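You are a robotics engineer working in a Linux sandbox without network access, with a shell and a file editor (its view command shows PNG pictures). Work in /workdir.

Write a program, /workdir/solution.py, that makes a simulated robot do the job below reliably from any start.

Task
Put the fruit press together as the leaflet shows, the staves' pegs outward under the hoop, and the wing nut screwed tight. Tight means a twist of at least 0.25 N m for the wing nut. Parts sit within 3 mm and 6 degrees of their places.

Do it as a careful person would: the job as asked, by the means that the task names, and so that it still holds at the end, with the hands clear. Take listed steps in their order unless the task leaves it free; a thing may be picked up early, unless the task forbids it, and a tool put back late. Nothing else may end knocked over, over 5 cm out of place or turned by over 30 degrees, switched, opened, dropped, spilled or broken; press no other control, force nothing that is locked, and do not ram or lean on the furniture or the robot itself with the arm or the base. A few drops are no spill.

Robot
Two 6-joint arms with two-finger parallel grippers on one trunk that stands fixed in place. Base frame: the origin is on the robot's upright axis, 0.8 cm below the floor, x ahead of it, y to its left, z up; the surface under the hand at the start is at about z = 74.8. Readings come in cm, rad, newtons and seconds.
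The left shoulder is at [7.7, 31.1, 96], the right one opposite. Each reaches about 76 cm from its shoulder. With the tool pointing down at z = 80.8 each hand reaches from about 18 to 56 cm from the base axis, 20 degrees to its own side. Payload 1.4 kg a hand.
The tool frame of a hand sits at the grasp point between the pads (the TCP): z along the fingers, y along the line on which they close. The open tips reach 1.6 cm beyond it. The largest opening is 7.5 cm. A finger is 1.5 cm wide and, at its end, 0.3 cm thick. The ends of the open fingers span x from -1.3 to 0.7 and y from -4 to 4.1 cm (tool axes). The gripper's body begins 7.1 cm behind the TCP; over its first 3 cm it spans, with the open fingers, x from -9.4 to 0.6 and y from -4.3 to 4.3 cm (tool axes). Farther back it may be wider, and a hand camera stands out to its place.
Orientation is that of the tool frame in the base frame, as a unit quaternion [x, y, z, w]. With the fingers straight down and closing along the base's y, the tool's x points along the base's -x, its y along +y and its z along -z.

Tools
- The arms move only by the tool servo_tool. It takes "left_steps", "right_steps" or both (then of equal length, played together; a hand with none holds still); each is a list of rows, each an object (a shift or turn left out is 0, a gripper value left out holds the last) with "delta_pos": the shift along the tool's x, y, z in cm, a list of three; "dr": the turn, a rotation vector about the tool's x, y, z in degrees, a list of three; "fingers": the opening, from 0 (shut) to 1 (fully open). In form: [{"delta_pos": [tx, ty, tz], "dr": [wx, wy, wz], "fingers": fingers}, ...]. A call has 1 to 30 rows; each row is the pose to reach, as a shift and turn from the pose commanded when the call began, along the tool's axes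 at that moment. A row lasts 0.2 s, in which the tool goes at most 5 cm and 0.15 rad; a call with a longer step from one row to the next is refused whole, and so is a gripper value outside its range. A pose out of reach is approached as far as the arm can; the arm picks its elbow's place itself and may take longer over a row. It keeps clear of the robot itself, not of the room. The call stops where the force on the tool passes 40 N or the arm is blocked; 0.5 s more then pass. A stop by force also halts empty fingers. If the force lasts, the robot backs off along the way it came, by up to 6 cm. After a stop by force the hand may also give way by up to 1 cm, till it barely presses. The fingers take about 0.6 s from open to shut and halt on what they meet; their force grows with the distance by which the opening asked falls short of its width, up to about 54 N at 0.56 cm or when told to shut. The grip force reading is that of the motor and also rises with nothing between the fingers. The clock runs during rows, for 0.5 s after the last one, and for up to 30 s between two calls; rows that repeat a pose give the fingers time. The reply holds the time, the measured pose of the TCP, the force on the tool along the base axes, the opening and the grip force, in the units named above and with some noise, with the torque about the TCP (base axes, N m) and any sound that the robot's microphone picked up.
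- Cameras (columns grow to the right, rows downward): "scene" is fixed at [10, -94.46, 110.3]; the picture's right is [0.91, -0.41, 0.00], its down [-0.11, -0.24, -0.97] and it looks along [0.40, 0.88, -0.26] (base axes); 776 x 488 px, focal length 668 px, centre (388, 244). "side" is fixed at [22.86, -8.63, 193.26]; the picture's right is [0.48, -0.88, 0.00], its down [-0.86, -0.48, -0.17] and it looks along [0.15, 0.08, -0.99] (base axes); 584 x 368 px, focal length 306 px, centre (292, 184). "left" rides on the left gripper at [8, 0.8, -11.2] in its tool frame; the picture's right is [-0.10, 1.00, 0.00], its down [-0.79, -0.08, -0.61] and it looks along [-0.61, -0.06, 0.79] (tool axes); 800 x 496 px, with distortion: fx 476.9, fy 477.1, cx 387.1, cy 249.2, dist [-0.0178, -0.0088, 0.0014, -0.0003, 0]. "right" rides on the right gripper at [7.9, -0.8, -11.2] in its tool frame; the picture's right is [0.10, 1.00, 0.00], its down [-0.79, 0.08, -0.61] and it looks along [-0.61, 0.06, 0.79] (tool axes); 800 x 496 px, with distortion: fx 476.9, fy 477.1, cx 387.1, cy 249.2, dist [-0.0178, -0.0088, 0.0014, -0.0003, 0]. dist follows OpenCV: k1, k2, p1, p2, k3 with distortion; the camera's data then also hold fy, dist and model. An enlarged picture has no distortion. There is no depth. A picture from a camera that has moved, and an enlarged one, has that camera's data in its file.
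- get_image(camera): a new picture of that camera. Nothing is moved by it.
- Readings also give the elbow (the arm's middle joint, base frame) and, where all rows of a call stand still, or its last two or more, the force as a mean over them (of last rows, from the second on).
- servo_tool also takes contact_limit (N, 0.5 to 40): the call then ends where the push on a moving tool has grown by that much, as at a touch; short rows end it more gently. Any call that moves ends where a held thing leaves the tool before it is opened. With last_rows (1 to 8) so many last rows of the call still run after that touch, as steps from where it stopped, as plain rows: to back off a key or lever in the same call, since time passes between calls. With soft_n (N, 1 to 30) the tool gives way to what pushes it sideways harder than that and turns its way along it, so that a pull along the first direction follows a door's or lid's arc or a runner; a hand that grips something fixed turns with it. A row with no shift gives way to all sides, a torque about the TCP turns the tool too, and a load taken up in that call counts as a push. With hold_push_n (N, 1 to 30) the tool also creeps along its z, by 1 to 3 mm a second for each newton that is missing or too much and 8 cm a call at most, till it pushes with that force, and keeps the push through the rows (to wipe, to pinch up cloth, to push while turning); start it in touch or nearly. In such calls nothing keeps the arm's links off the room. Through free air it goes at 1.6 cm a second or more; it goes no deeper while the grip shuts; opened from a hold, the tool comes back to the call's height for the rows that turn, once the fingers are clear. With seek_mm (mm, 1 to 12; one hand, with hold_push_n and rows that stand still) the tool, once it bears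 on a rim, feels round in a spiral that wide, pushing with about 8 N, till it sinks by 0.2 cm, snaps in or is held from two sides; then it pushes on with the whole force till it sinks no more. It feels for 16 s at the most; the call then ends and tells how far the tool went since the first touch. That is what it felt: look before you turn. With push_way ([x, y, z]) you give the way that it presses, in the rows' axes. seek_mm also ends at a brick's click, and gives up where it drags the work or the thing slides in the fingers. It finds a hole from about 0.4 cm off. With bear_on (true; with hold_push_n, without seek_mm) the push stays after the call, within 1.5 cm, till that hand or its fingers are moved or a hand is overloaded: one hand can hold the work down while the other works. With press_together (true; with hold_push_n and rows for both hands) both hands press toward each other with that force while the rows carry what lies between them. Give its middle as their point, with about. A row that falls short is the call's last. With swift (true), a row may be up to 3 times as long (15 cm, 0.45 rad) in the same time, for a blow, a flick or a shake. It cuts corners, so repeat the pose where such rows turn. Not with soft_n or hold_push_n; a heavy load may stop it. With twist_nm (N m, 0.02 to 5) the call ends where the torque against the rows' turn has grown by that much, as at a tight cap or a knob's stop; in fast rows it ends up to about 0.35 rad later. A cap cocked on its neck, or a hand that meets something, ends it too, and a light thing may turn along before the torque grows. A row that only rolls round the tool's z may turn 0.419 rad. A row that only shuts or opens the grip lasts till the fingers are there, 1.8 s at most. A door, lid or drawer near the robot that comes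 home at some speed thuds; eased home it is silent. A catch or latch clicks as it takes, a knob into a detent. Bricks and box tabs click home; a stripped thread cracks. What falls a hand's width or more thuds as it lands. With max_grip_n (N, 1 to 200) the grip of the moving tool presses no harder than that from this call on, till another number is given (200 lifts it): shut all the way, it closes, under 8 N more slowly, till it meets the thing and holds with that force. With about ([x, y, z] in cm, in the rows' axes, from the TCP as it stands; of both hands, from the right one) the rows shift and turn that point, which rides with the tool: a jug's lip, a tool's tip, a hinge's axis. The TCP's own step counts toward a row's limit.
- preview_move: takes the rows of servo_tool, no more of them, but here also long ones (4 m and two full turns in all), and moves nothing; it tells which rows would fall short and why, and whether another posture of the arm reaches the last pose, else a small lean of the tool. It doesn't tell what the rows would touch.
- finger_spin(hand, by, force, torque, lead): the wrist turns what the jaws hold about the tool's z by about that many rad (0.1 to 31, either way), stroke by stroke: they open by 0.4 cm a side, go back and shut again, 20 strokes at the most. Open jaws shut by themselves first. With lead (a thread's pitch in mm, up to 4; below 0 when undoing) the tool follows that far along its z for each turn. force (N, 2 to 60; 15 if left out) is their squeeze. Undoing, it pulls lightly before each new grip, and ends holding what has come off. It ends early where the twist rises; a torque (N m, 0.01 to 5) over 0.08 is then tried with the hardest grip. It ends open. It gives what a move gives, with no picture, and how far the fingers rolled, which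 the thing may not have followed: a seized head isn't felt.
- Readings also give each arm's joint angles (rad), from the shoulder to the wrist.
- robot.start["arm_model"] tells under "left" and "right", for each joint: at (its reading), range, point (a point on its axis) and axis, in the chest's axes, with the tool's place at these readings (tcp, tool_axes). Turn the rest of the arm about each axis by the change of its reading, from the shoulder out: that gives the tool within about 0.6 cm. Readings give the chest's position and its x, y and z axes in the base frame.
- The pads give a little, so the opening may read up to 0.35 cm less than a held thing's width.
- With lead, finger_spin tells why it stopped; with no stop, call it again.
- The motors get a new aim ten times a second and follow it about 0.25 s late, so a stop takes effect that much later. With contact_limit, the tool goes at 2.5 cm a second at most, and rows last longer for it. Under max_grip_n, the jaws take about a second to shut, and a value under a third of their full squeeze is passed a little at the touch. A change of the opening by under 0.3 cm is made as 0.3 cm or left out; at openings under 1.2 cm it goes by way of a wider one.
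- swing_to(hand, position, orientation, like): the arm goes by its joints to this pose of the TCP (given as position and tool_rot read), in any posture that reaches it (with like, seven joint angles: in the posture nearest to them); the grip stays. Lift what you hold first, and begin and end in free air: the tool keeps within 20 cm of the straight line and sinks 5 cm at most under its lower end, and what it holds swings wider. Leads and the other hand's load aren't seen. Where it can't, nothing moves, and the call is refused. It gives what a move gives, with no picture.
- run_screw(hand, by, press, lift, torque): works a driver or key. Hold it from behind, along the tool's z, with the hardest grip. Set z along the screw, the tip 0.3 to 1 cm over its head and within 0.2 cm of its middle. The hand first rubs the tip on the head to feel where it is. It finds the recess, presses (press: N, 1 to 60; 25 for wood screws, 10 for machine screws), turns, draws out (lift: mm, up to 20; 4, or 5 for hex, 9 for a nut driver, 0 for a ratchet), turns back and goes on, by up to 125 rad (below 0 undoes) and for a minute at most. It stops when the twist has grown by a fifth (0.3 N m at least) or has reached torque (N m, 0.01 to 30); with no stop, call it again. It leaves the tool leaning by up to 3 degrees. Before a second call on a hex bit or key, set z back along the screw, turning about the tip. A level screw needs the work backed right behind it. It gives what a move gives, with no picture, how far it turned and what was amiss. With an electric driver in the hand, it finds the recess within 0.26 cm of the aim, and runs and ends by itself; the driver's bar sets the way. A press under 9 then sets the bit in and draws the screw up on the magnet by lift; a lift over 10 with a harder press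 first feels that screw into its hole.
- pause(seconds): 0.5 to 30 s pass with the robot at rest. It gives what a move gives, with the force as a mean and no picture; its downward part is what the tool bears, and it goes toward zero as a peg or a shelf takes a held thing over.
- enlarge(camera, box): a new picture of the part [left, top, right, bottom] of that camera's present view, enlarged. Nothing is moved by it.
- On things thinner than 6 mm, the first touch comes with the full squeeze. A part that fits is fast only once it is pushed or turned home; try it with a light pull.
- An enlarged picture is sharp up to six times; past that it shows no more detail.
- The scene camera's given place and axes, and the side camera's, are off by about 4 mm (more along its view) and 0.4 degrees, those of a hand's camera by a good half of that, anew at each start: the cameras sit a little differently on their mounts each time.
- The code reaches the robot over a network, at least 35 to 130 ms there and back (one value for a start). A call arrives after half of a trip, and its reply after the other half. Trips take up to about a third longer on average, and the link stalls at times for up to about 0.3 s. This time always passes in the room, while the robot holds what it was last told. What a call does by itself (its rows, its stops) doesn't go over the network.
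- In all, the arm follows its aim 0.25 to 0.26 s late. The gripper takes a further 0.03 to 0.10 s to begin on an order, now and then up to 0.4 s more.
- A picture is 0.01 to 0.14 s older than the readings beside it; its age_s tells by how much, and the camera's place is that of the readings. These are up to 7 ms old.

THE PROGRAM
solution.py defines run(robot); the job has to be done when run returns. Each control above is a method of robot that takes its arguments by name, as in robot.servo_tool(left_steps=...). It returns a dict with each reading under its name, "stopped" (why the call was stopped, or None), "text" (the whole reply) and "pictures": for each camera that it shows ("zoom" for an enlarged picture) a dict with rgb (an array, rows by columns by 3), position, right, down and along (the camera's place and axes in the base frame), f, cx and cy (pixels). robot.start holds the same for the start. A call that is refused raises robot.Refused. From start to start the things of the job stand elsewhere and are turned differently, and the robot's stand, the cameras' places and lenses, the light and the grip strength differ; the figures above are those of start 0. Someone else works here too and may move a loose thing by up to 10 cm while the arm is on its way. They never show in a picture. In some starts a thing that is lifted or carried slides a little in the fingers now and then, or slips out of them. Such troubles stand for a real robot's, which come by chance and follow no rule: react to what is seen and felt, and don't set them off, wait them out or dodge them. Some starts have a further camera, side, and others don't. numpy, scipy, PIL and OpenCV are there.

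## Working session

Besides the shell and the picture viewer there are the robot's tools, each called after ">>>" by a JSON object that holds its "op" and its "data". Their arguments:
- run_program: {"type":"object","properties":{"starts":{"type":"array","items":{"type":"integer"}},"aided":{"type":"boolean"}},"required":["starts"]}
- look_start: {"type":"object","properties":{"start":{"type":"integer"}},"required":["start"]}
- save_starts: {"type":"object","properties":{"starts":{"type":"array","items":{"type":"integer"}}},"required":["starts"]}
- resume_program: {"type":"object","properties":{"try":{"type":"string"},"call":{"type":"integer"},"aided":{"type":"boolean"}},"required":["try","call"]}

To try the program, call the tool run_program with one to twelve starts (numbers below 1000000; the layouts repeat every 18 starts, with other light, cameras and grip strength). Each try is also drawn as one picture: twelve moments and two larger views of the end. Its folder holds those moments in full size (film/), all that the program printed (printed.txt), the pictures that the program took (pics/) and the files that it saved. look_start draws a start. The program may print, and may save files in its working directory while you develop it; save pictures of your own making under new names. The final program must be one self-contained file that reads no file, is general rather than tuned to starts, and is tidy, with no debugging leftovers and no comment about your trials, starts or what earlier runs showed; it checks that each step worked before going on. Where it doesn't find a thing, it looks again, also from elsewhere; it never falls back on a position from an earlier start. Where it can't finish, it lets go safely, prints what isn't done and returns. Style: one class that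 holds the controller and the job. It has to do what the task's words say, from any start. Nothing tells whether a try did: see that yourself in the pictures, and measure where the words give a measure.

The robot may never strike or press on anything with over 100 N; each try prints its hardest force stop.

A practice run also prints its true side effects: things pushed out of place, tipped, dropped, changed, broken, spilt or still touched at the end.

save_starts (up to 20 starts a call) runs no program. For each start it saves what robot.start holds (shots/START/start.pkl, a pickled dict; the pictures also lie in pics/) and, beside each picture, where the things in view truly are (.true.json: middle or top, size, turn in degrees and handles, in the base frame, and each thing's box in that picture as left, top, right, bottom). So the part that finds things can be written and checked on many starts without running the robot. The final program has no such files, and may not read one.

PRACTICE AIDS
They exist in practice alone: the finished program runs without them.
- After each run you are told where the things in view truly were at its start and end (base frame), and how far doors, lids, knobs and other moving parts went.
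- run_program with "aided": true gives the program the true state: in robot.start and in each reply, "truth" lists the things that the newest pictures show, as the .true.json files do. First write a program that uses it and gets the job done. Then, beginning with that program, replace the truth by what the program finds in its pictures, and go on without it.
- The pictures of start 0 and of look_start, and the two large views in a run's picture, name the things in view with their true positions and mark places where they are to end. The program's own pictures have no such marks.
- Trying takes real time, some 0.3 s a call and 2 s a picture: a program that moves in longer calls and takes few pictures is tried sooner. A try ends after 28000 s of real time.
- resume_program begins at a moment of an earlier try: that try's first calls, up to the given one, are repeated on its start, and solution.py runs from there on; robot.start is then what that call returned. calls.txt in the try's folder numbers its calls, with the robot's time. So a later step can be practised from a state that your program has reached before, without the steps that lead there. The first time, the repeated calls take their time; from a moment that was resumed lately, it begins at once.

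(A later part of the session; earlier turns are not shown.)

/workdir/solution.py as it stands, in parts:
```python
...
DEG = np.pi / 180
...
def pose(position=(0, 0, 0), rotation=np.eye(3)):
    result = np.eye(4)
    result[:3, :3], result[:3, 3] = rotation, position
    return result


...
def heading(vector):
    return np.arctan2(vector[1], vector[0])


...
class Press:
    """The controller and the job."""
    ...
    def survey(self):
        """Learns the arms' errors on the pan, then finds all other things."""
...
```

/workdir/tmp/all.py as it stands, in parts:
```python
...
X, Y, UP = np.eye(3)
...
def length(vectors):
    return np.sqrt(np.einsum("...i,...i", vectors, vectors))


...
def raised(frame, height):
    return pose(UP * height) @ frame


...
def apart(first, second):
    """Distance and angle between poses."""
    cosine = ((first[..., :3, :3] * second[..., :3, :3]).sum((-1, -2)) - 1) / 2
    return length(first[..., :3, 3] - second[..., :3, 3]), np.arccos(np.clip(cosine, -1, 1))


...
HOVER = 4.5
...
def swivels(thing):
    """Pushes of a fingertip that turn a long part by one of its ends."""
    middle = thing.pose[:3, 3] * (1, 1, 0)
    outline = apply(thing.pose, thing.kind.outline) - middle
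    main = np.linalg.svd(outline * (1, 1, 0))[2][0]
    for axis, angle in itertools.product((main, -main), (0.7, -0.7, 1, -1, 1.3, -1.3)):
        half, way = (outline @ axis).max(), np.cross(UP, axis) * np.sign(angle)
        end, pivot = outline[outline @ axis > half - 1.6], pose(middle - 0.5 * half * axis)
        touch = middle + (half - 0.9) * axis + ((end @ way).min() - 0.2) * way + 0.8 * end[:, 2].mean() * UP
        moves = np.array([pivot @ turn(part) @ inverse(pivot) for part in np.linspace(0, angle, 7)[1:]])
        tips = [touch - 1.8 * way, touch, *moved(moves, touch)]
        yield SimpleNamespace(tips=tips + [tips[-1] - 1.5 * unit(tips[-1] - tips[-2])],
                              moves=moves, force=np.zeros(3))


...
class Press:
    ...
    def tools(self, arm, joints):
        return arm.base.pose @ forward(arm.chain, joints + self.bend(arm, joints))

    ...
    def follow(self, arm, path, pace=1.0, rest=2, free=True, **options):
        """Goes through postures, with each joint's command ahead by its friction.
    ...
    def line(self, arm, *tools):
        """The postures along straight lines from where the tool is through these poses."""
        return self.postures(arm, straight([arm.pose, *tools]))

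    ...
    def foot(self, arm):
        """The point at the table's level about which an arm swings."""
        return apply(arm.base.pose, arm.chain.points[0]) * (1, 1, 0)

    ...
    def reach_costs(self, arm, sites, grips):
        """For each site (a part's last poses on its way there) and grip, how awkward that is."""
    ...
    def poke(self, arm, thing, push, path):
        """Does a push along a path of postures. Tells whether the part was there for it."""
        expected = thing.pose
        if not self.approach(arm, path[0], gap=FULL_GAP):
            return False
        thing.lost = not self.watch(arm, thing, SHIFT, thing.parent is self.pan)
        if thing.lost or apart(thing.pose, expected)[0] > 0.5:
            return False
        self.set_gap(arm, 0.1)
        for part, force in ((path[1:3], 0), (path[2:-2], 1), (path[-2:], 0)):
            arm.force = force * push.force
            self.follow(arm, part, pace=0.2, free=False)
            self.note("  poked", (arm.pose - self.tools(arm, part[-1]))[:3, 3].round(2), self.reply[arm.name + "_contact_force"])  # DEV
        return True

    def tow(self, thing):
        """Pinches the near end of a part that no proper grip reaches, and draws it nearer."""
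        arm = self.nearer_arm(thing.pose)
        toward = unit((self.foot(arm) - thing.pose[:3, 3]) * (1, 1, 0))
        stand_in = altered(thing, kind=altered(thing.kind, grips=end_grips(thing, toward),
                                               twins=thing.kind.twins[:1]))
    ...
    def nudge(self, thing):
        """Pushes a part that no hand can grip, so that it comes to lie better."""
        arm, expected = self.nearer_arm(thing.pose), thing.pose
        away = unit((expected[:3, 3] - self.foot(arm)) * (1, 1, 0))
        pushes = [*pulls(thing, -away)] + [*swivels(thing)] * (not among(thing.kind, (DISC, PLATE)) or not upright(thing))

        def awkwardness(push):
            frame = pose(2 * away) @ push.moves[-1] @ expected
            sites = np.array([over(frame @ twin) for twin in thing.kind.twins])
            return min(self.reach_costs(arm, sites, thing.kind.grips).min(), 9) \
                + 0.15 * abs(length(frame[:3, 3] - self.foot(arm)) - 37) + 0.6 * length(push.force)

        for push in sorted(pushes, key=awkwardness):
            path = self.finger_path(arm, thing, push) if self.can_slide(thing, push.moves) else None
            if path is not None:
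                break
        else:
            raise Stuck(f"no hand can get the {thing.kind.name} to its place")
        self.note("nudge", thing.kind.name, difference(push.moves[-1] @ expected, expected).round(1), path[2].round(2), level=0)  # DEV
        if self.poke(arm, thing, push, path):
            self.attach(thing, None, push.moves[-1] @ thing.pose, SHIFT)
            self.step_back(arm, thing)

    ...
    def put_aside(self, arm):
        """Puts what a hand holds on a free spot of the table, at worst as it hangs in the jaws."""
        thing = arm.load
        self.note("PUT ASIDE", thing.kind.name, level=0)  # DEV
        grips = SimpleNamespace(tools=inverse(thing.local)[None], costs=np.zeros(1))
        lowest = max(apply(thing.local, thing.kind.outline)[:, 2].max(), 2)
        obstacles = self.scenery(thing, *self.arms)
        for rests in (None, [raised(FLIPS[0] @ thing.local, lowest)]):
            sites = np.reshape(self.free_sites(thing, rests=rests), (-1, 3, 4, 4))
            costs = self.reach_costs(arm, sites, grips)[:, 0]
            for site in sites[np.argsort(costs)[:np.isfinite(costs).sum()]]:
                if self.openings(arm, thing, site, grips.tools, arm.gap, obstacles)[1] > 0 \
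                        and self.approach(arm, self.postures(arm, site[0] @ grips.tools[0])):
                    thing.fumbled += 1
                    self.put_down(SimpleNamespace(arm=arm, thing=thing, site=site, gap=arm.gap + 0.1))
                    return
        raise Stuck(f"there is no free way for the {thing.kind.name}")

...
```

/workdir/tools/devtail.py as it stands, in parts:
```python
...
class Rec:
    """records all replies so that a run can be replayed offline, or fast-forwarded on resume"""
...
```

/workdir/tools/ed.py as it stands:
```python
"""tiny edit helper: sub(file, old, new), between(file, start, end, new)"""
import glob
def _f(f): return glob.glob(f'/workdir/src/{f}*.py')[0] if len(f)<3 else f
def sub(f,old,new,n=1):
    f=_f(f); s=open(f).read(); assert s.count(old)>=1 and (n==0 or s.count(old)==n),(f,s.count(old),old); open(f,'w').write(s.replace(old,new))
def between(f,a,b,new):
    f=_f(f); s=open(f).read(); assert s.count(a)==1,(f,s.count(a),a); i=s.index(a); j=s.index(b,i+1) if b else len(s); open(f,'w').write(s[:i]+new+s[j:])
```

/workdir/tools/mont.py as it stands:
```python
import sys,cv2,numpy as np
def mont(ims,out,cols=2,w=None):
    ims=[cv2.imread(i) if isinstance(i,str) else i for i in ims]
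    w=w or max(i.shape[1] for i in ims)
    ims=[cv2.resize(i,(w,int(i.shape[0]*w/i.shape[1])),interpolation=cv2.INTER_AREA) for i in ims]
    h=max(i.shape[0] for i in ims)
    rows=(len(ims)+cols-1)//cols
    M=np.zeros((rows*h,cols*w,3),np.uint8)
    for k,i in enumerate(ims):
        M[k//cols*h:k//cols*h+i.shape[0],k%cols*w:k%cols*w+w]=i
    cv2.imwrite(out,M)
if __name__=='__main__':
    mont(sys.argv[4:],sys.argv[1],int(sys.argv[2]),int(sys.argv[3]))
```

View /workdir/tmp/a.jpg

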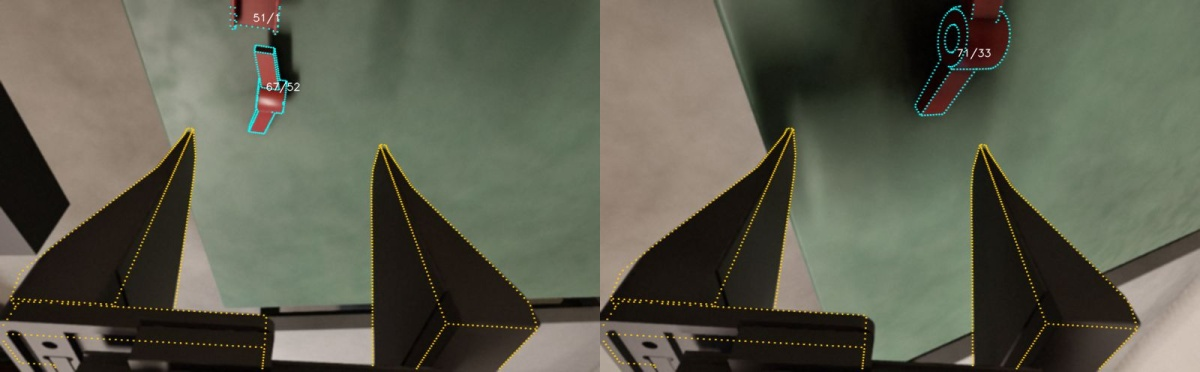

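```bash
cd /workdir && cat > tmp/e1.py <<'E'
from ed import *
sub('e','''        touch = middle + (half - 0.9) * axis + ((end @ way).min() - 0.2) * way + 0.8 * end[:, 2].mean() * UP
''','''        touch = middle + (half - 0.9) * axis + ((end @ way).min() - 0.2) * way
        touch[2] = max(0.8 * end[:, 2].mean(), 0.55)
''')
sub('j','''            self.follow(arm, part, pace=0.2, free=False)
''','''            done = self.follow(arm, part, pace=0.2, free=False, contact_limit=22)
''')
sub('j','''"_contact_force"])  # DEV
        return True

    def tow''','''"_contact_force"])  # DEV
            if not done or apart(arm.pose, self.tools(arm, part[-1]))[0] > 2:
                arm.force = np.zeros(3)
                self.follow(arm, self.line(arm, raised(arm.pose, HOVER)), pace=0.3, free=False)
                break
        return True

    def tow''')
sub('j','''        for push in sorted(pushes, key=awkwardness):''','''        thing.fumbled += 1
        for push in sorted(pushes, key=awkwardness):''')
sub('j','''            return min(self.reach_costs(arm, sites, thing.kind.grips).min(), 9) \\
                + 0.15 * abs(length(frame[:3, 3] - self.foot(arm)) - 37) + 0.6 * length(push.force)
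''','''            return (min(self.reach_costs(arm, sites, thing.kind.grips).min(), 9)
                    + 0.15 * abs(length(frame[:3, 3] - self.foot(arm)) - 41) + 0.6 * length(push.force)
                    + max(thing.fumbled - 3, 0) * self.chance.random())
''')
E
./py tmp/e1.py; ./res;  ./virt_all 2>&1 | tail -20; ./res
```

```text
2600 lines
L1 [54. -8.] 35s Rst4 Rpa5 pan@43,-12 Rha4 Rha13 Rha8 Rbe5 Rbe12 Rbe5 NUDGED Rdr8 Rst5 Rst6 Rst6 Lst9 Rst5 Lst10 Lst10 Rst5 Lst10 Rst6 Lst6 NUDGED Lho8 Rdi5 Rwi7 Rwi-1/1.7 Rwi-2/3.1 Rwi-3/3.1
L6 [35.  0.] 29s Lpa5 pan@34,-4 Rha4 Rha14 Rha8 Rbe5 Rbe6 Rdr4 Lst7 Lst7 Lst7 Lst9 Rst9 Lst12 Rst7 Lst13 Rst5 Lst13 Lst6 Lho9 Rdi7 Rwi7 Rwi-3/3.1 Rwi-3/3.1 Rwi-3/3.1
L10 [34. -4.] 28s Rha5 Rha7 Rbe10 Rbe5 Rbe10 Rbe6 Rdr4 Lst7 Lst8 Lst8 Lst9 Lst10 Rst6 Lst10 Rst6 Lst6 Lst12 Lst6 Lho9 Rdi5 Rwi4 Rwi0/1.0 Rwi-3/3.1 Rwi-3/3.1
L4 [41. -5.] 29s Rbe4 Rst4 Rpa5 pan@36,-7 Rha8 Rha12 Rha9 Rbe6 Rbe10 Rbe5 Rdr5 Rst5 Rst6 Rst7 Lst8 Lst9 Lst10 Rst5 Lst9 Lst14 Lst5 Lho8 Rdi5 Rwi4 Rwi-3/3.1 Rwi-3/3.1 Rwi-3/3.1
L0 [45. -1.] 45s Rha4 Rpa5 pan@40,-13 Rha9 Rha9 Rha5 Rbe6 Rwi5 Rbe15 Rbe6 Rdr4 Rst7 Lst10 Rst6 Lst10 Rst5 Lst10 Rst6 Lst10 Rst5 Lst10 Rst5 Rst12 Lst14 Rst6 NUDGED Lho10 Rdi8 Rwi4 Rwi-1/1.3 Rwi-3/3.1 Rwi-3/3.1
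L2 [ 45. -11.] 29s Rst4 Rpa5 pan@38,-8 Rha5 Rha9 Rbe9 Rbe5 Rbe10 Rbe5 Rdr4 Rst5 Rst6 Rst7 Rst7 Lst9 Lst10 Rst6 Lst10 Rst6 Lst8 Lho9 Rdi5 Rwi5 Rwi-1/1.6 Rwi-2/3.1 Rwi-3/3.1
L3 [49.  5.] 24s Lst4 Lpa5 pan@38,11 Rha9 Rha10 Lha6 Rbe10 Lbe6 Rbe11 Lbe6 Rdr5 Lst4 Lst6 Lst6 Lst6 Lst6 Lst6 Lst7 Lst15 Lst5 Lho8 Rdi8 Rwi6 Lwi-2/2.8 Lwi-2/3.1 Lwi-3/3.1
L5 [49. -8.] 22s Rpa5 pan@42,-10 Rha9 Rha4 Rha11 Rha8 Rbe5 Rbe5 Rdr4 Rst5 Rst6 Rst6 Rst6 Rst9 Lst8 Lst6 Lst7 SLACK-0.03(release<_release) SLACK-0.03(travel<approach) Lho9 Rdi7 Rwi7 Rwi-1/1.9 Rwi-2/3.1 Rwi-3/3.1
L8 [47.  1.] 30s Rha4 Rpa5 pan@38,-3 Rha4 Rha8 Rbe6 Rbe17 Rdr4 Lst7 Rst7 Lst8 Lst8 Lst10 Lst10 Rst6 Lst8 Lst13 Lho9 Rdi6 Rwi4 Rwi0/1.1 Rwi-2/3.1 Rwi-3/3.1
L9 [50. -8.] 39s Rbe4 Rpa5 pan@37,-7 Rha4 Rha12 Rha9 Rbe5 Rbe5 Rdr4 Rst5 Rst6 Lst9 Lst10 Lst10 Rst6 Lst11 Rst6 Lst12 Rst6 Lst13 Rst6 Lho9 Rdi6 Rwi4 Rwi-1/1.3 Rwi-2/3.1 Rwi-2/3.1
L11 [47. -7.] 31s Rpa5 pan@36,-4 Rha5 Rha11 Rha8 Rbe6 Rbe15 Rbe6 NUDGED Rdr9 Rst6 Lst7 Lst9 Lst9 Lst10 Rst6 Lst13 Rst7 Lst14 Rst6 Lst16 Lst6 Lho8 Rdi8 Rwi4 Rwi-1/1.3 Rwi-2/3.1 Rwi-3/3.1
L13 [48.  4.] 33s Lha4 Lst4 Lpa5 pan@35,3 Lpa5 pan@38,6 Lha9 Lha4 Rha19 Rha8 Rbe10 Lbe6 Lbe17 Lbe7 Rdr5 Lst5 Lst5 Lst6 Lst5 Lst5 Lst6 Lst7 Lst12 Lho8 Rdi6 Rwi6 Lwi-2/2.9 Lwi-3/3.1 Lwi-3/3.1
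L14 [40.  5.] 34s Lpa5 pan@35,-1 Rha5 Lha10 Rbe10 Rbe6 Rbe11 Rbe5 Rdr4 Lst6 Lst7 Lst8 Lst9 Lst10 Lst11 Rst6 Lst10 Rst6 Lst8 Lho9 Rdi7 Rwi4 Lwi-2/2.7 Lwi-3/3.1 Lwi-3/3.1
L15 [55. -2.] 30s Lst4 Rst4 Lpa5 pan@38,-3 Rha5 Rha8 Rbe6 Rbe6 Rdr5 Rst6 Rst7 Lst8 Rst8 Lst10 Lst11 Rst7 Lst10 Rst6 Lst8 Lho9 Rdi7 Rwi4 Rwi-1/1.3 Rwi-3/3.1 Rwi-3/3.1
L16 [51. -6.] 29s Rha5 Rbe4 Rpa5 pan@41,-14 Rha5 Rha11 Rha8 Rbe5 Rbe16 Rdr4 Rst5 Rst6 Rst7 Rst10 Lst8 Lst10 Lst10 Rst5 Lst12 Rst5 NUDGED Lho9 Rdi6 Rwi6 Rwi-3/3.1 Rwi-3/3.1 Rwi-3/3.1
L17 [50. 16.] 30s Lst4 Lpa5 pan@39,15 Rha9 Lha5 Rha8 Lbe10 Lbe5 Lbe11 Lbe5 NUDGED Rdr9 Lst5 Lst5 Lst5 Lst6 Lst5 Lst5 Lst6 Lst10 Lst5 NUDGED Lho10 NUDGED Rdi9 Lwi9 Lwi-3/3.1 Lwi-3/3.1 Lwi-3/3.1
2600 lines
```

>>> {"op": "run_program", "data": {"starts": [108,97,102,114]}}

```text
start 108: the program ran to its end; ended at 1592 s after 977 calls; force stops 0; side effects: none; picture: runs/039_start108/film.png
truly, at the start (base frame, cm): press pan middle [45.4, -2.7, 82.0], turned 3.0 degrees; oak stave middle [47.9, 25.9, 79.5], turned -79.0 degrees; oak stave middle [32.5, 25.3, 79.5], turned -13.0 degrees; oak stave middle [67.3, 15.9, 79.5], turned 139.0 degrees; oak stave middle [56.7, 14.4, 79.5], turned 73.0 degrees; oak stave middle [31.4, 13.0, 79.5], turned -87.0 degrees; oak stave middle [43.1, 31.0, 79.9], turned -87.0 degrees; oak stave middle [34.9, 47.2, 79.5], turned -78.0 degrees; oak stave middle [44.2, 46.2, 79.5], turned -19.0 degrees; steel hoop middle [71.3, 30.6, 75.3], turned -83.0 degrees; half plate middle [38.7, -21.2, 76.3], turned 130.0 degrees; beech block middle [77.1, -32.5, 76.5], turned 91.0 degrees; half plate middle [34.0, -38.0, 76.3], turned 112.0 degrees; beech block middle [46.3, -34.9, 76.5], turned 174.0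 degrees; drilled block middle [51.2, -22.6, 76.3], turned 41.0 degrees; iron disc middle [64.3, -45.9, 75.1], turned 90.0 degrees
truly, at the end (base frame, cm): press pan middle [40.8, -13.1, 82.0], turned -11.0 degrees; oak stave middle [39.9, -18.0, 82.5], turned -11.0 degrees; oak stave middle [47.0, -13.0, 82.5], turned 79.0 degrees; oak stave middle [37.5, -6.6, 82.5], turned -146.0 degrees; oak stave middle [34.8, -10.6, 82.5], turned -101.0 degrees; oak stave middle [42.3, -5.7, 82.5], turned 169.0 degrees; oak stave middle [35.8, -15.4, 82.5], turned -56.0 degrees; oak stave middle [46.3, -8.3, 82.5], turned 124.0 degrees; oak stave middle [44.6, -17.0, 82.5], turned 34.0 degrees; steel hoop middle [40.9, -11.8, 85.4], turned -11.0 degrees; half plate middle [40.7, -14.3, 79.3], turned 169.0 degrees; beech block middle [39.1, -11.6, 80.9], turned 169.0 degrees; half plate middle [41.7, -9.3, 79.3], turned -12.0 degrees; beech block middle [43.1, -12.1, 80.9], turned 169.0 degrees; drilled block middle [41.0, -11.9, 84.7], turned -11.0 degrees; iron disc middle [41.2, -11.8, 87.1], turned 115.0 degrees
[133|91|124] pan [45. -1.] shift [ -4. -10.   0.] 49.0 [113.]
[167|93|125] LOOK FOR half plate [ 39. -21.   0.] 1
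[176|101|134]   found [ 41.4 -15.7   0.9] [ 0.   -0.01  1.  ] [0.88 1.3 ]
[176|101|134] pan [45. -1.] shift [ -4. -10.   0.] 49.0 [113.]
[220|122|139] drag [('r', [45.0, -1.0], 60, 1.2), ('r', [41.0, -11.0], 60, 1.2)]
[255|139|146] pan [ 41. -11.] shift [ 0. -2.  0.] 42.0 [44.]
[279|147|147] drag [('r', [41.0, -11.0], 60, 1.2), ('r', [41.0, -13.0], 60, 1.2)]
[298|158|153] pan [ 41. -12.] shift [0. 0. 0.] 34.0 [34.]
[1077|687|331] nudge hoop [-4.3 -3.9  0.  -0.   0.   1.3] [-0.19  1.23  0.92  0.37  1.64  1.63]
[1114|696|332] LOOK FOR hoop [67. 27.  0.] 0
[1124|704|341]   found [66.2 26.   0.7] [ 0. -0.  1.] [0.69 1.23]
[1199|748|359] mended hoop [-0.09 -0.02  0.18] [-0.13  0.    0.07  0.14 -0.28  0.66]
[1576|964|426] STOPPED stopped in row 6 (right hand): the torque grew by the amount asked; the commanded pose is now the measured one [] [0.43 0.64 1.29 1.2  1.57 0.44]
[1587|975|429] nut [-0.01 -0.   14.7   0.39  0.4  34.63] True
The press is put together and tight.
[1591|977|429] END real 2438 cpu 155

start 97: the program ran to its end; ended at 1437 s after 924 calls; force stops 0; side effects: none; picture: runs/039_start97/film.png
truly, at the start (base frame, cm): press pan middle [43.7, -7.4, 82.4], turned 9.0 degrees; oak stave middle [26.5, 31.0, 79.9], turned -37.0 degrees; oak stave middle [39.8, 8.7, 79.9], turned 50.0 degrees; oak stave middle [28.3, -2.6, 79.9], turned 89.0 degrees; oak stave middle [51.2, 8.2, 79.9], turned 17.0 degrees; oak stave middle [25.7, 12.1, 79.9], turned -179.0 degrees; oak stave middle [62.5, -5.1, 79.9], turned 29.0 degrees; oak stave middle [44.3, 46.0, 79.9], turned 58.0 degrees; oak stave middle [61.3, 1.5, 79.9], turned 77.0 degrees; steel hoop middle [58.7, 28.0, 75.7], turned -3.0 degrees; half plate middle [41.9,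 -31.7, 76.7], turned 93.0 degrees; beech block middle [33.6, -38.2, 76.9], turned -88.0 degrees; half plate middle [34.4, -50.0, 76.7], turned 116.0 degrees; beech block middle [49.2, -50.6, 76.9], turned 23.0 degrees; drilled block middle [50.2, -37.2, 76.7], turned 105.0 degrees; iron disc middle [60.7, -35.6, 75.5], turned -138.0 degrees
truly, at the end (base frame, cm): press pan middle [39.5, -10.0, 82.4], turned -4.0 degrees; oak stave middle [33.3, -8.1, 82.9], turned -94.0 degrees; oak stave middle [45.6, -9.1, 82.9], turned 86.0 degrees; oak stave middle [44.4, -4.6, 82.9], turned 130.0 degrees; oak stave middle [35.6, -3.9, 82.9], turned -140.0 degrees; oak stave middle [40.2, -2.4, 82.9], turned 175.0 degrees; oak stave middle [43.7, -13.4, 82.9], turned 41.0 degrees; oak stave middle [34.8, -12.8, 82.9], turned -49.0 degrees; oak stave middle [39.2, -14.9, 82.9], turned -4.0 degrees; steel hoop middle [39.6, -8.7, 85.9], turned -4.0 degrees; half plate middle [39.4, -11.1, 79.7], turned 175.0 degrees; beech block middle [41.6, -8.7, 81.3], turned -4.0 degrees; half plate middle [39.8, -6.0, 79.7], turned -5.0 degrees; beech block middle [37.8, -8.4, 81.3], turned 176.0 degrees; drilled block middle [39.7, -8.6, 85.1], turned 176.0 degrees; iron disc middle [39.7, -8.7, 87.5], turned -135.0 degrees
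[127|88|127]   peg -3.0 0.71 -3.71
[127|88|127] pan [43. -6.] shift [-4. -2.  0.] 42.0 [84.]
[169|94|128] drag [('r', [43.0, -6.0], 60, 1.2), ('r', [39.0, -8.0], 60, 1.2)]
[197|108|134] pan [39. -8.] shift [0. 0. 0.] 33.0 [33.]
[371|228|175] STOPPED stopped in row 6 (right hand): the held thing left the tool; the commanded pose is now the measured one [] [-0.25  0.61  1.47  1.04  1.56  0.36]
[371|228|175] SLIPPED beech block [ 45.1 -38.3  10.1]
[371|228|175] LOOK FOR beech block [ 45. -38.   3.] 0
[381|237|184]   found [ 43.4 -40.9   1.1] [ 1.    0.01 -0.03] [0.84 1.86]
[836|555|296] PUT ASIDE stave
[1422|911|411] STOPPED stopped in row 12 (right hand): the torque grew by the amount asked; the commanded pose is now the measured one [] [ 0.58  0.66  1.25  1.22  1.56 -0.12]
[1433|922|414] nut [-0.01  0.02 14.7   0.16  0.13 69.61] True
The press is put together and tight.
[1437|924|414] END real 2271 cpu 129

start 102: the program ran to its end; ended at 1378 s after 886 calls; force stops 0; side effects: none; picture: runs/039_start102/film.png
truly, at the start (base frame, cm): press pan middle [38.9, -9.4, 81.3], turned -2.0 degrees; oak stave middle [26.5, 21.7, 78.8], turned 148.0 degrees; oak stave middle [40.3, 41.7, 78.8], turned -52.0 degrees; oak stave middle [54.7, 35.9, 78.8], turned 131.0 degrees; oak stave middle [47.5, 5.4, 78.8], turned 162.0 degrees; oak stave middle [25.8, 7.3, 78.8], turned 69.0 degrees; oak stave middle [31.9, 40.1, 78.8], turned 104.0 degrees; oak stave middle [56.2, 3.6, 78.8], turned 129.0 degrees; oak stave middle [65.5, 0.3, 78.8], turned -5.0 degrees; steel hoop middle [55.2, 17.2, 74.6], turned 5.0 degrees; half plate middle [31.5, -30.8, 75.6], turned 56.0 degrees; beech block middle [48.6, -46.9, 75.8], turned 2.0 degrees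; half plate middle [40.6, -50.0, 75.6], turned -85.0 degrees; beech block middle [35.1, -40.3, 75.8], turned 70.0 degrees; drilled block middle [47.2, -30.0, 75.6], turned 86.0 degrees; iron disc middle [56.6, -54.7, 74.4], turned 67.0 degrees
truly, at the end (base frame, cm): press pan middle [38.9, -9.4, 81.3], turned -2.0 degrees; oak stave middle [45.2, -8.3, 81.8], turned 88.0 degrees; oak stave middle [34.4, -12.4, 81.8], turned -47.0 degrees; oak stave middle [43.2, -12.7, 81.8], turned 43.0 degrees; oak stave middle [39.2, -1.8, 81.8], turned 178.0 degrees; oak stave middle [43.6, -3.9, 81.8], turned 133.0 degrees; oak stave middle [32.6, -7.9, 81.8], turned -92.0 degrees; oak stave middle [34.7, -3.5, 81.8], turned -137.0 degrees; oak stave middle [38.7, -14.4, 81.8], turned -2.0 degrees; steel hoop middle [38.9, -8.1, 84.8], turned -2.0 degrees; half plate middle [38.9, -10.6, 78.6], turned 178.0 degrees; beech block middle [36.9, -8.0, 80.2], turned 178.0 degrees; half plate middle [39.2, -5.5, 78.6], turned -2.0 degrees; beech block middle [41.0, -8.2, 80.2], turned 178.0 degrees; drilled block middle [39.0, -8.2, 84.0], turned -2.0 degrees; iron disc middle [39.0, -8.1, 86.4], turned 126.0 degrees
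[119|88|135] pan [38. -8.] shift [0. 0. 0.] 32.0 [32.]
[877|590|312] LOOK FOR hoop [54. 18.  0.] 1
[888|598|321]   found [56.6  8.3  0.8] [-0. -0.  1.] [0.67 0.96]
[1290|832|397] STOPPED stopped in row 7 (right hand): the torque grew by the amount asked; the commanded pose is now the measured one [] [ 0.72  0.5   1.52  1.02  1.57 -1.23]
[1363|873|405] STOPPED stopped in row 17 (right hand): the torque grew by the amount asked; the commanded pose is now the measured one [] [0.6  0.59 1.38 1.06 1.58 0.27]
[1373|884|408] nut [-0.    0.02 14.69  0.27  0.18 40.15] True
The press is put together and tight.
[1377|886|408] END real 2288 cpu 135

start 114: the program ran to its end; ended at 1288 s after 843 calls; force stops 0; side effects: none; picture: runs/039_start114/film.png
truly, at the start (base frame, cm): press pan middle [35.0, -1.5, 80.9], turned -17.0 degrees; oak stave middle [24.1, 22.1, 78.4], turned 81.0 degrees; oak stave middle [38.3, 46.0, 78.4], turned -40.0 degrees; oak stave middle [57.5, 4.0, 78.4], turned -78.0 degrees; oak stave middle [27.3, 32.5, 78.4], turned -51.0 degrees; oak stave middle [53.6, 20.1, 78.4], turned 132.0 degrees; oak stave middle [52.1, 11.2, 78.4], turned 118.0 degrees; oak stave middle [60.0, 14.9, 78.4], turned 46.0 degrees; oak stave middle [45.8, 18.7, 78.4], turned -130.0 degrees; steel hoop middle [56.6, 37.8, 74.2], turned -99.0 degrees; half plate middle [56.1, -7.0, 75.2], turned 39.0 degrees; beech block middle [31.7, -19.3, 75.4], turned 59.0 degrees; half plate middle [33.5, -35.5, 75.2], turned -61.0 degrees; beech block middle [51.3, -17.9, 75.4], turned -130.0 degrees; drilled block middle [47.0, -42.5, 75.2], turned -33.0 degrees; iron disc middle [60.3, -18.8, 74.0], turned 169.0 degrees
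truly, at the end (base frame, cm): press pan middle [33.4, -1.0, 80.9], turned -16.0 degrees; oak stave middle [39.2, 3.3, 81.4], turned 118.0 degrees; oak stave middle [28.2, -2.8, 81.4], turned -61.0 degrees; oak stave middle [30.7, 5.7, 81.4], turned -151.0 degrees; oak stave middle [32.0, -5.8, 81.4], turned -15.0 degrees; oak stave middle [39.7, -1.4, 81.4], turned 74.0 degrees; oak stave middle [35.4, 6.3, 81.4], turned 163.0 degrees; oak stave middle [27.7, 1.9, 81.4], turned -106.0 degrees; oak stave middle [36.8, -5.2, 81.4], turned 30.0 degrees; steel hoop middle [33.6, 0.3, 84.4], turned -17.0 degrees; half plate middle [33.1, -2.2, 78.2], turned 164.0 degrees; beech block middle [35.6, -0.2, 79.8], turned 164.0 degrees; half plate middle [34.5, 2.8, 78.2], turned -16.0 degrees; beech block middle [31.9, 0.7, 79.8], turned -16.0 degrees; drilled block middle [33.7, 0.2, 83.6], turned -16.0 degrees; iron disc middle [33.8, 0.3, 86.0], turned 146.0 degrees
[117|88|130] pan [35. -0.] shift [-2.  0.  0.] 27.0 [31.]
[158|94|131] drag [('l', [35.0, -0.0], 60, 1.2), ('l', [33.0, -0.0], 60, 1.2)]
[178|105|137] pan [33.  0.] shift [0. 0. 0.] 20.0 [20.]
[828|569|305] mended hoop [-0.24  0.06  0.03] [-0.16  0.05  0.07  0.   -0.46 -0.88]
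[837|572|306] LOOK FOR disc [ 60. -19.   0.] 1
[847|580|315]   found [ 67.  -23.5   0.6] [-0.01  0.01  1.  ] [0.91 1.69]
[1241|803|382] STOPPED stopped in row 7 (left hand): the torque grew by the amount asked; the commanded pose is now the measured one [] [0.72 0.64 1.34 1.17 1.53 1.04]
[1271|829|386] STOPPED stopped in row 9 (left hand): the torque grew by the amount asked; the commanded pose is now the measured one [] [0.74 0.71 1.24 1.22 1.52 0.67]
[1283|841|389] nut [ 0.    0.01 14.69  0.43  0.24 35.36] True
The press is put together and tight.
[1288|843|389] END real 2188 cpu 116
```

```bash
cd /workdir; cat build; grep -n -B22 -A4 "PUT ASIDE" runs/039_start97/log.txt | grep -v "fits\|follow" | cut -c1-200; cat > exp/x_survey.py <<'E'
def work(self):
    self.survey()
    for t in self.things: print(t.kind.name, t.lost, t.pose[:3,3].round(1), round(heading(t.pose[:,0])/DEG), t.unseen)
Press.work=work
E
./res; ./build exp/x_survey.py; tail -50 solution.py
```

```text
#!/usr/bin/env python3
"""build [final | exp/file.py]"""
import sys,glob
s=''.join(open(f).read() for f in sorted(glob.glob('/workdir/src/*.py')))
if sys.argv[1:]==['final']: s=''.join(l for l in s.splitlines(True) if not l.rstrip().endswith('# DEV'))
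else: s+=open('/workdir/tools/devtail.py').read()+''.join(open(f).read() for f in sys.argv[1:])
compile(s,'solution.py','exec'); open('/workdir/solution.py','w').write(s); print(s.count('\n'),'lines')
1050-[819|543|293]    settle [-0.11 -0.2   0.06] 0.4
1052-[820|544|293]    settle [-0.12 -0.15  0.08] 0.3
1054-[821|545|293]    settle [-0.17  0.02  0.08] 0.2
1057-[825|547|293]   try 8 aim [ 0.1  -0.12] hover [ 0.05 -0.31  1.77] -> [ 0.06 -0.3   1.42 -0.13 -0.22 -0.19] [3.2, -5.8, 11.4]
1061-[825|550|296]   watch stave [[0.7, 0.5], [0.8, 0.45], [0.84, 0.45]]
1063-[828|551|296]    settle [-0.1   0.01  0.39] 0.1
1065-[829|552|296]    settle [-0.03 -0.15  0.25] 0.2
1067-[831|553|296]    settle [0.   0.   0.03] 0.2
1069-[833|554|296]   try 9 aim [0.31 0.07] hover [0.3  0.06 1.83] -> [ 0.15  0.03  1.42 -0.15  0.09  0.02] [3.6, -5.7, 10.1]
1071:[836|555|296] PUT ASIDE stave
1072-[836|555|296]    route 0.25 0.09 2.3 [2.3 4.3]
2600 lines
2604 lines
        if not s.f: return
        if isinstance(r,dict): r={**r,'pictures':{c:{**p,'rgb':cv2.imencode('.png',np.asarray(p['rgb']))[1]} for c,p in (r.get('pictures') or {}).items()}}
        pickle.dump((n,k,r),s.f); s.f.flush()
    def __getattr__(s,name):
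        def f(**k):
            if time.time()-_T0>4500: raise TimeoutError('watchdog')
            if s.old and s.n<s.upto:
                n,k0,r=s.load(); assert n==name,(s.n,n,name)
            else:
                try: r=getattr(s.r,name)(**k)
                except s.Refused as e: r=str(e)
            s.n+=1; s.save(name,k,r)
            if isinstance(r,str): raise s.Refused(r)
            return r
        return f
def run(robot):
    P=Press(Rec(robot))
    try: (experiment if 'experiment' in globals() else Press.work)(P)
    except Exception:
        import traceback; P.note(traceback.format_exc()[-500:],level=0)
    finally: P.note('END real',round(time.time()-_T0),'cpu',round(time.process_time()),level=0)
_KINDS=[PAN,PLATE,BLOCK,DRILLED,STAVE,HOOP,DISC,NUT,RACK,LEAFLET]
class _Pk(pickle.Pickler):
    def persistent_id(s,o): return next((k.name for k in _KINDS if k is o),None) if type(o) is SimpleNamespace else None
class _Up(pickle.Unpickler):
    def persistent_load(s,n): return next(k for k in _KINDS if k.name==n)
def _keep(s,name,extra=None):
    if name=='survey': return
    if name=='look': extra=[altered(v,drawing=None) for v in extra]
    os.makedirs('st',exist_ok=True)
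    with open('st/%d.pkl'%s.robot.n,'wb') as f: _Pk(f).dump(({k:v for k,v in vars(s).items() if k!='robot' and not callable(v)},extra))
    s.note('CHECKPOINT',name,s.robot.n)
Press.keep=_keep
def resume(P,path):
    d,extra=_Up(open(path,'rb')).load(); vars(P).update(d); return extra
if 'RESUME' in open('/workdir/tmp/resume.txt').read():
    def run(robot):
        _,folder,n=open('/workdir/tmp/resume.txt').read().split()
        R=Rec(robot); R.n=int(n); now=R.start
        R.start=Rec(None,'/workdir/runs/%s/rec.pkl'%folder).start; R.f.seek(0); R.f.truncate(); R.save('start',{},R.start)
        P=Press(R); P.extra=resume(P,'/workdir/runs/%s/st/%s.pkl'%(folder,n))
        print('resumed',[np.subtract(now[h+'_position'],P.reply[h+'_position']).round(2) for h in('left','right')] if 'left_position' in now else 'pic')
        try: resumed(P)
        except Exception:
            import traceback; P.note(traceback.format_exc()[-500:],level=0)
        finally: P.note('END real',round(time.time()-_T0),'cpu',round(time.process_time()),level=0)
def work(self):
    self.survey()
    for t in self.things: print(t.kind.name, t.lost, t.pose[:3,3].round(1), round(heading(t.pose[:,0])/DEG), t.unseen)
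Press.work=work
```

```bash
cd /workdir && awk 'NR>=925 && NR<=1130' runs/039_start97/log.txt | grep  "try \|plan\|LEFT\|in hand\|down\|PUT" | cut -c1-170; python3 tools/mont.py tmp/a.jpg 3 560 runs/039_start97/dbg/{294,295,296}.jpg
```

```text
[742|479|266]   try 0 aim [0. 0.] hover [0.02 0.27 1.52] -> [-0.26 -0.01  1.37  0.21  0.25 -0.14] [4.9, -4.2, 9.9]
[754|488|272]   try 1 aim [0.1 0. ] hover [-0.    0.11  1.62] -> [ 0.08 -0.02  1.54 -0.18 -0.41 -0.13] [4.9, -7.4, 5.8]
[765|497|275]   try 2 aim [0.03 0.01] hover [0.08 0.18 1.66] -> [-0.13 -0.02  1.33 -0.07 -0.07 -0.05] [2.7, -5.5, 6.3]
[776|506|278]   try 3 aim [0.03 0.03] hover [-0.02  0.18  1.55] -> [ 0.03 -0.02  1.46 -0.33 -0.26 -0.  ] [5.3, -7.4, 4.6]
[786|514|281]   try 4 aim [-0.12  0.1 ] hover [-0.16  0.09  1.8 ] -> [-0.05  0.05  1.34 -0.07 -0.24  0.06] [4.7, -5.7, 6.6]
[792|520|284]   try 5 aim [-0.03 -0.02] hover [-0.01 -0.02  1.7 ] -> [-0.05 -0.09  1.34 -0.18  0.07  0.04] [5.0, -6.9, 8.3]
[803|529|287]   try 6 aim [ 0.04 -0.07] hover [ 0.3  -0.26  2.07] -> [ 0.12 -0.17  1.47 -0.57 -0.4  -0.09] [5.5, -6.8, 7.6]
[815|538|290]   try 7 aim [-0.07  0.01] hover [-0.13  0.09  1.68] -> [-0.14 -0.04  1.36 -0.03  0.12 -0.02] [4.8, -6.2, 9.8]
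[825|547|293]   try 8 aim [ 0.1  -0.12] hover [ 0.05 -0.31  1.77] -> [ 0.06 -0.3   1.42 -0.13 -0.22 -0.19] [3.2, -5.8, 11.4]
[833|554|296]   try 9 aim [0.31 0.07] hover [0.3  0.06 1.83] -> [ 0.15  0.03  1.42 -0.15  0.09  0.02] [3.6, -5.7, 10.1]
[836|555|296] PUT ASIDE stave
[850|563|297] plan stave 10.5 [('l', [48.0, 40.0], 10, 1.0), ('l', [34.0, -8.0], 10, 1.0)]
[860|569|299]   in hand [ 0.03 -0.    0.18  0.07  0.44 -0.21]
[867|572|300]   in hand [-0.04 -0.    0.3   0.01  0.66 -0.05]
[879|581|303]   try 0 aim [0. 0.] hover [0.1  0.06 1.74] -> [-0.17 -0.1   0.55 -0.12 -0.01 -0.07] [-1.6, 1.8, 0.0]
[881|582|303]   down 0 [ 0.04  0.05 -0.   -0.04 -0.08  0.1 ] [0.0, 0.0, 2.7]
[886|588|306]   LEFT stave [ 0.04  0.02  0.05 -0.34  0.02 -0.09]
[886|588|306] plan stave 11.5 [('l', [51.0, 9.0], 20, 1.0), ('l', [35.0, 7.0], 20, 1.0), ('r', [35.0, 7.0], 10, 1.0), ('r', [36.0, -4.0], 10, 1.0)]
```

View /workdir/tmp/a.jpg

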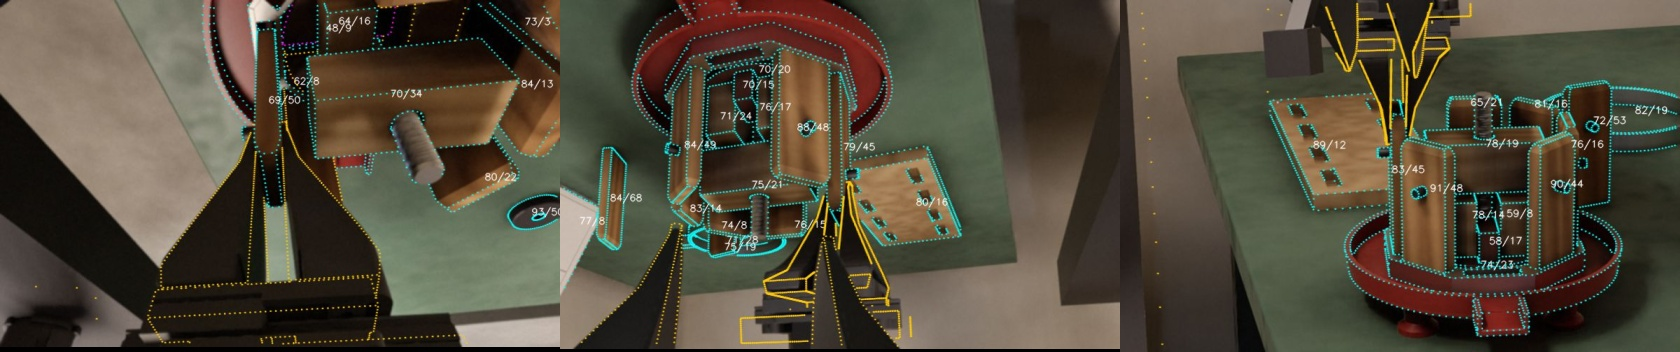

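>>> {"op": "resume_program", "data": {"try": "037_start108", "call": 0}}

```text
refused: call: 1 to 450 in that try
```

```bash
cd /workdir && awk 'NR>=900 && NR<=965' runs/039_start97/log.txt | grep -v "fits" | cut -c1-170
```

```text
[712|459|257]    follow left [-2.  3.  6. -4. -4. -1.] [ -9.  24. -15.  20. -15. -15.] [ 0.02  0.07 -0.3 ]
[712|462|260]   watch stave [[0.76, 0.47], [0.85, 0.62], [0.9, 0.61]]
[712|462|260]   peg 1.49 -0.1 2.59
[712|462|260]   LEFT stave [ 0.01 -0.05  0.04 -0.15  0.05  0.03]
[712|462|260] plan stave 10.3 [('l', [26.0, 32.0], 10, 1.0), ('l', [34.0, -8.0], 10, 1.0)]
[712|462|260]    route 0 0.0 1.73 [1.7 2.1]
[719|463|260]    follow left [ -5. -15.   1.   3.  -1.  -5.] [ -9. -23.  13. -21. -14. -15.] [0.   0.09 0.25]
[719|464|261]   watch stave [[0.81, 0.66]]
[719|464|261]   peg 0.27 -0.12 1.39
[722|465|261]    follow left [ 1. 11. -1. -4.  4. -2.] [ -1.  24.  13. -22. -14. -14.] [-0.    0.05 -0.18]
[722|465|261]    settle [-0.01  0.05 -0.19] 0.4
[724|466|261]   gripped 0.92 1.0 55.2
[726|467|261]    follow left [ 3.  1.  7. -8.  0.  1.] [  5. -21. -16.  20. -14.  -4.] [-0.04 -0.05 -0.18]
[726|468|262]   watch stave [[0.8, 0.54]]
[726|468|262]   in hand [-0.07 -0.01  0.04  0.21 -0.48  0.23]
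[726|468|262]    route 0.25 0.0 2.86 [3.  2.4]
[731|469|262]    follow left [  1.  14. -10.   7.   1.  -2.] [ -8. -21.  13. -21.  16.  14.] [ 0.01 -0.01 -0.34]
[731|470|263]   watch stave [[0.66, 0.55]]
[731|470|263]   in hand [-0.07 -0.    0.03  0.13 -0.36  0.23]
[733|471|263]    follow left [-1. -4.  3. -2.  0.  4.] [ -5.  16.  15. -22.  16. -11.] [0.04 0.04 0.13]
[733|474|266]   watch stave [[0.68, 0.51], [0.83, 0.46], [0.85, 0.47]]
[733|474|266]    settle [0.12 0.05 0.45] 0.7
[735|475|266]    follow left [ 3. -7.  3. -6. -3.  6.] [ 10.  22.  15. -22. -15. -14.] [-0.13 -0.21  0.22]
[735|475|266]    settle [-0.11 -0.28  0.23] 0.5
[737|476|266]    follow left [-3. -0. -4.  7.  3.  0.] [ -8.  23. -16.  20.  16. -15.] [0.1  0.15 0.12]
[737|476|266]    settle [0.11 0.19 0.12] 0.3
[738|477|266]    follow left [ 3.  1. -2.  3. -3.  1.] [  9.  23.  14. -21. -14. -15.] [-0.16 -0.1   0.02]
[738|477|266]    settle [-0.19 -0.09  0.02] 0.2
[740|478|266]    follow left [-3. -0. 12. -5.  2. -3.] [ -8.  12.  14. -21.  15. -15.] [ 0.05  0.24 -0.28]
[742|479|266]    follow left [  4.  -2. -31.  38.  -1.   1.] [  8.  23.  12. -20. -14.  14.] [-0.24 -0.02  0.87]
[742|479|266]   try 0 aim [0. 0.] hover [0.02 0.27 1.52] -> [-0.26 -0.01  1.37  0.21  0.25 -0.14] [4.9, -4.2, 9.9]
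[742|482|269]   watch stave [[0.68, 0.51], [0.28, 0.48], [0.27, 0.46]]
[742|482|269]   refit stave 0.42 0.76 [ 0.  -0.   0.1 -1.9  0.1  0.2]
[746|483|272]    follow left [ 1. -9. 13. -5. -2.  2.] [  8.  23. -16.  19.  15.  14.] [-0.15  0.06  0.07]
[746|483|272]    settle [-0.17  0.07  0.57] 0.1
[747|484|272]    follow left [-4.  1.  1.  3. -3. -0.] [ -5.  25.  12. -20.  15. -15.] [ 0.05  0.19 -0.1 ]
[747|484|272]    settle [ 0.    0.23 -0.1 ] 0.5
[749|485|272]    follow left [-1. -0.  2. -4. -4. -1.] [  8.   1.  -9. -21.  16.  -9.] [ 0.01 -0.06 -0.04]
[749|485|272]    settle [-0.   -0.08 -0.04] 0.2
[750|486|272]    follow left [-0.  1. -9.  2. -1.  2.] [  8.   4. -18.  20.  16.   1.] [ 0.07 -0.14  0.18]
[750|486|272]    settle [ 0.09 -0.17  0.18] 0.3
[752|487|272]    follow left [ 0.  2.  4.  0. -0.  1.] [  8. -14.  12. -14.  17. -15.] [-0.08  0.08 -0.18]
[754|488|272]    follow left [  2. -13. -18.  24.   4.  -1.] [  8. -23.  11. -20.  17. -15.] [-0.05 -0.02  1.04]
[754|488|272]   try 1 aim [0.1 0. ] hover [-0.    0.11  1.62] -> [ 0.08 -0.02  1.54 -0.18 -0.41 -0.13] [4.9, -7.4, 5.8]
[754|491|275]   watch stave [[0.72, 0.55], [0.77, 0.46], [0.81, 0.45]]
[756|492|275]    follow left [-3.  6. -3.  3.  5.  0.] [ -7. -23. -16.  20. -14. -15.] [ 0.16  0.16 -0.18]
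[756|492|275]    settle [0.16 0.23 0.32] 0.5
[758|493|275]    follow left [ 3.  7. -2. -0.  1.  0.] [  8. -24.  11. -20. -15. -12.] [-0.07 -0.06 -0.26]
```

>>> {"op": "resume_program", "data": {"try": "037_start108", "call": 1}}

```text
start 108: the program crashed; ended at 6 s after 0 calls; force stops 0; side effects: none; picture: runs/040_start108/film.png
truly, at the start (base frame, cm): press pan middle [45.4, -2.7, 82.0], turned 3.0 degrees; oak stave middle [47.9, 25.9, 79.5], turned -79.0 degrees; oak stave middle [32.5, 25.3, 79.5], turned -13.0 degrees; oak stave middle [67.3, 15.9, 79.5], turned 139.0 degrees; oak stave middle [56.7, 14.4, 79.5], turned 73.0 degrees; oak stave middle [31.4, 13.0, 79.5], turned -87.0 degrees; oak stave middle [43.1, 31.0, 79.9], turned -87.0 degrees; oak stave middle [34.9, 47.2, 79.5], turned -78.0 degrees; oak stave middle [44.2, 46.2, 79.5], turned -19.0 degrees; steel hoop middle [71.3, 30.6, 75.3], turned -83.0 degrees; half plate middle [38.7, -21.2, 76.3], turned 130.0 degrees; beech block middle [77.1, -32.5, 76.5], turned 91.0 degrees; half plate middle [34.0, -38.0, 76.3], turned 112.0 degrees; beech block middle [46.3, -34.9, 76.5], turned 174.0 degrees; drilled block middle [51.2, -22.6, 76.3], turned 41.0 degrees; iron disc middle [64.3, -45.9, 75.1], turned 90.0 degrees
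truly, at the end (base frame, cm): press pan middle [45.4, -2.7, 82.0], turned 3.0 degrees; oak stave middle [47.9, 25.9, 79.5], turned -79.0 degrees; oak stave middle [32.5, 25.3, 79.5], turned -13.0 degrees; oak stave middle [67.3, 15.9, 79.5], turned 139.0 degrees; oak stave middle [56.7, 14.4, 79.5], turned 73.0 degrees; oak stave middle [31.4, 13.0, 79.5], turned -87.0 degrees; oak stave middle [43.1, 31.0, 79.9], turned -87.0 degrees; oak stave middle [34.9, 47.2, 79.5], turned -78.0 degrees; oak stave middle [44.2, 46.2, 79.5], turned -19.0 degrees; steel hoop middle [71.3, 30.6, 75.3], turned -83.0 degrees; half plate middle [38.7, -21.2, 76.3], turned 130.0 degrees; beech block middle [77.1, -32.5, 76.5], turned 91.0 degrees; half plate middle [34.0, -38.0, 76.3], turned 112.0 degrees; beech block middle [46.3, -34.9, 76.5], turned 174.0 degrees; drilled block middle [51.2, -22.6, 76.3], turned 41.0 degrees; iron disc middle [64.3, -45.9, 75.1], turned 90.0 degrees
Traceback (most recent call last):
  File "solution.py", line 2571, in run
    P=Press(Rec(robot))
  File "solution.py", line 1089, in __init__
    self.arms = [self.make_arm("left", -1), self.make_arm("right", 1)]
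                 ~~~~~~~~~~~~~^^^^^^^^^^^^
  File "solution.py", line 1126, in make_arm
    mount = inverse(self.reading(start, name)) @ camera_pose(start["pictures"][name])
                                                             ~~~~~~~~~~~~~~~~~^^^^^^
KeyError: 'left'
```

```bash
cd /workdir && grep -n "class Rec" -A12 tools/devtail.py | cut -c1-200; cat runs/03[0-9]_*/log.txt | grep -o "  try [0-9]" | sort | uniq -c; cat > exp/x_survey.py <<'E'
def run(robot):
    P=Press(Rec(robot,'/workdir/runs/037_start108/rec.pkl',1))
    P.survey()
    for t in P.things: print(t.kind.name, t.lost, t.pose[:3,3].round(1), round(heading(t.pose[:,0])/DEG), t.unseen)
E
./build exp/x_survey.py
```

```text
19:class Rec:
20-    """records all replies so that a run can be replayed offline, or fast-forwarded on resume"""
21-    def __init__(s,robot,replay=None,upto=0):
22-        s.r=robot; s.n=0; s.Refused=robot.Refused if robot else KeyError; s.old=open(replay,'rb') if replay else None; s.upto=upto
23-        s.f=open('rec.pkl','wb') if robot else None
24-        s.start=s.load()[2] if replay else robot.start; s.save('start',{},s.start); s.truth=s.start.get('truth')
25-    def load(s):
26-        n,k,r=pickle.load(s.old)
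27-        if isinstance(r,dict):
28-            for p in r.get('pictures',{}).values(): p['rgb']=cv2.imdecode(p['rgb'],1)
29-        return n,k,r
30-    def save(s,n,k,r):
31-        if not s.f: return
    271   try 0
     62   try 1
     23   try 2
     10   try 3
      5   try 4
      4   try 5
      3   try 6
      3   try 7
      3   try 8
      3   try 9
2604 lines
```

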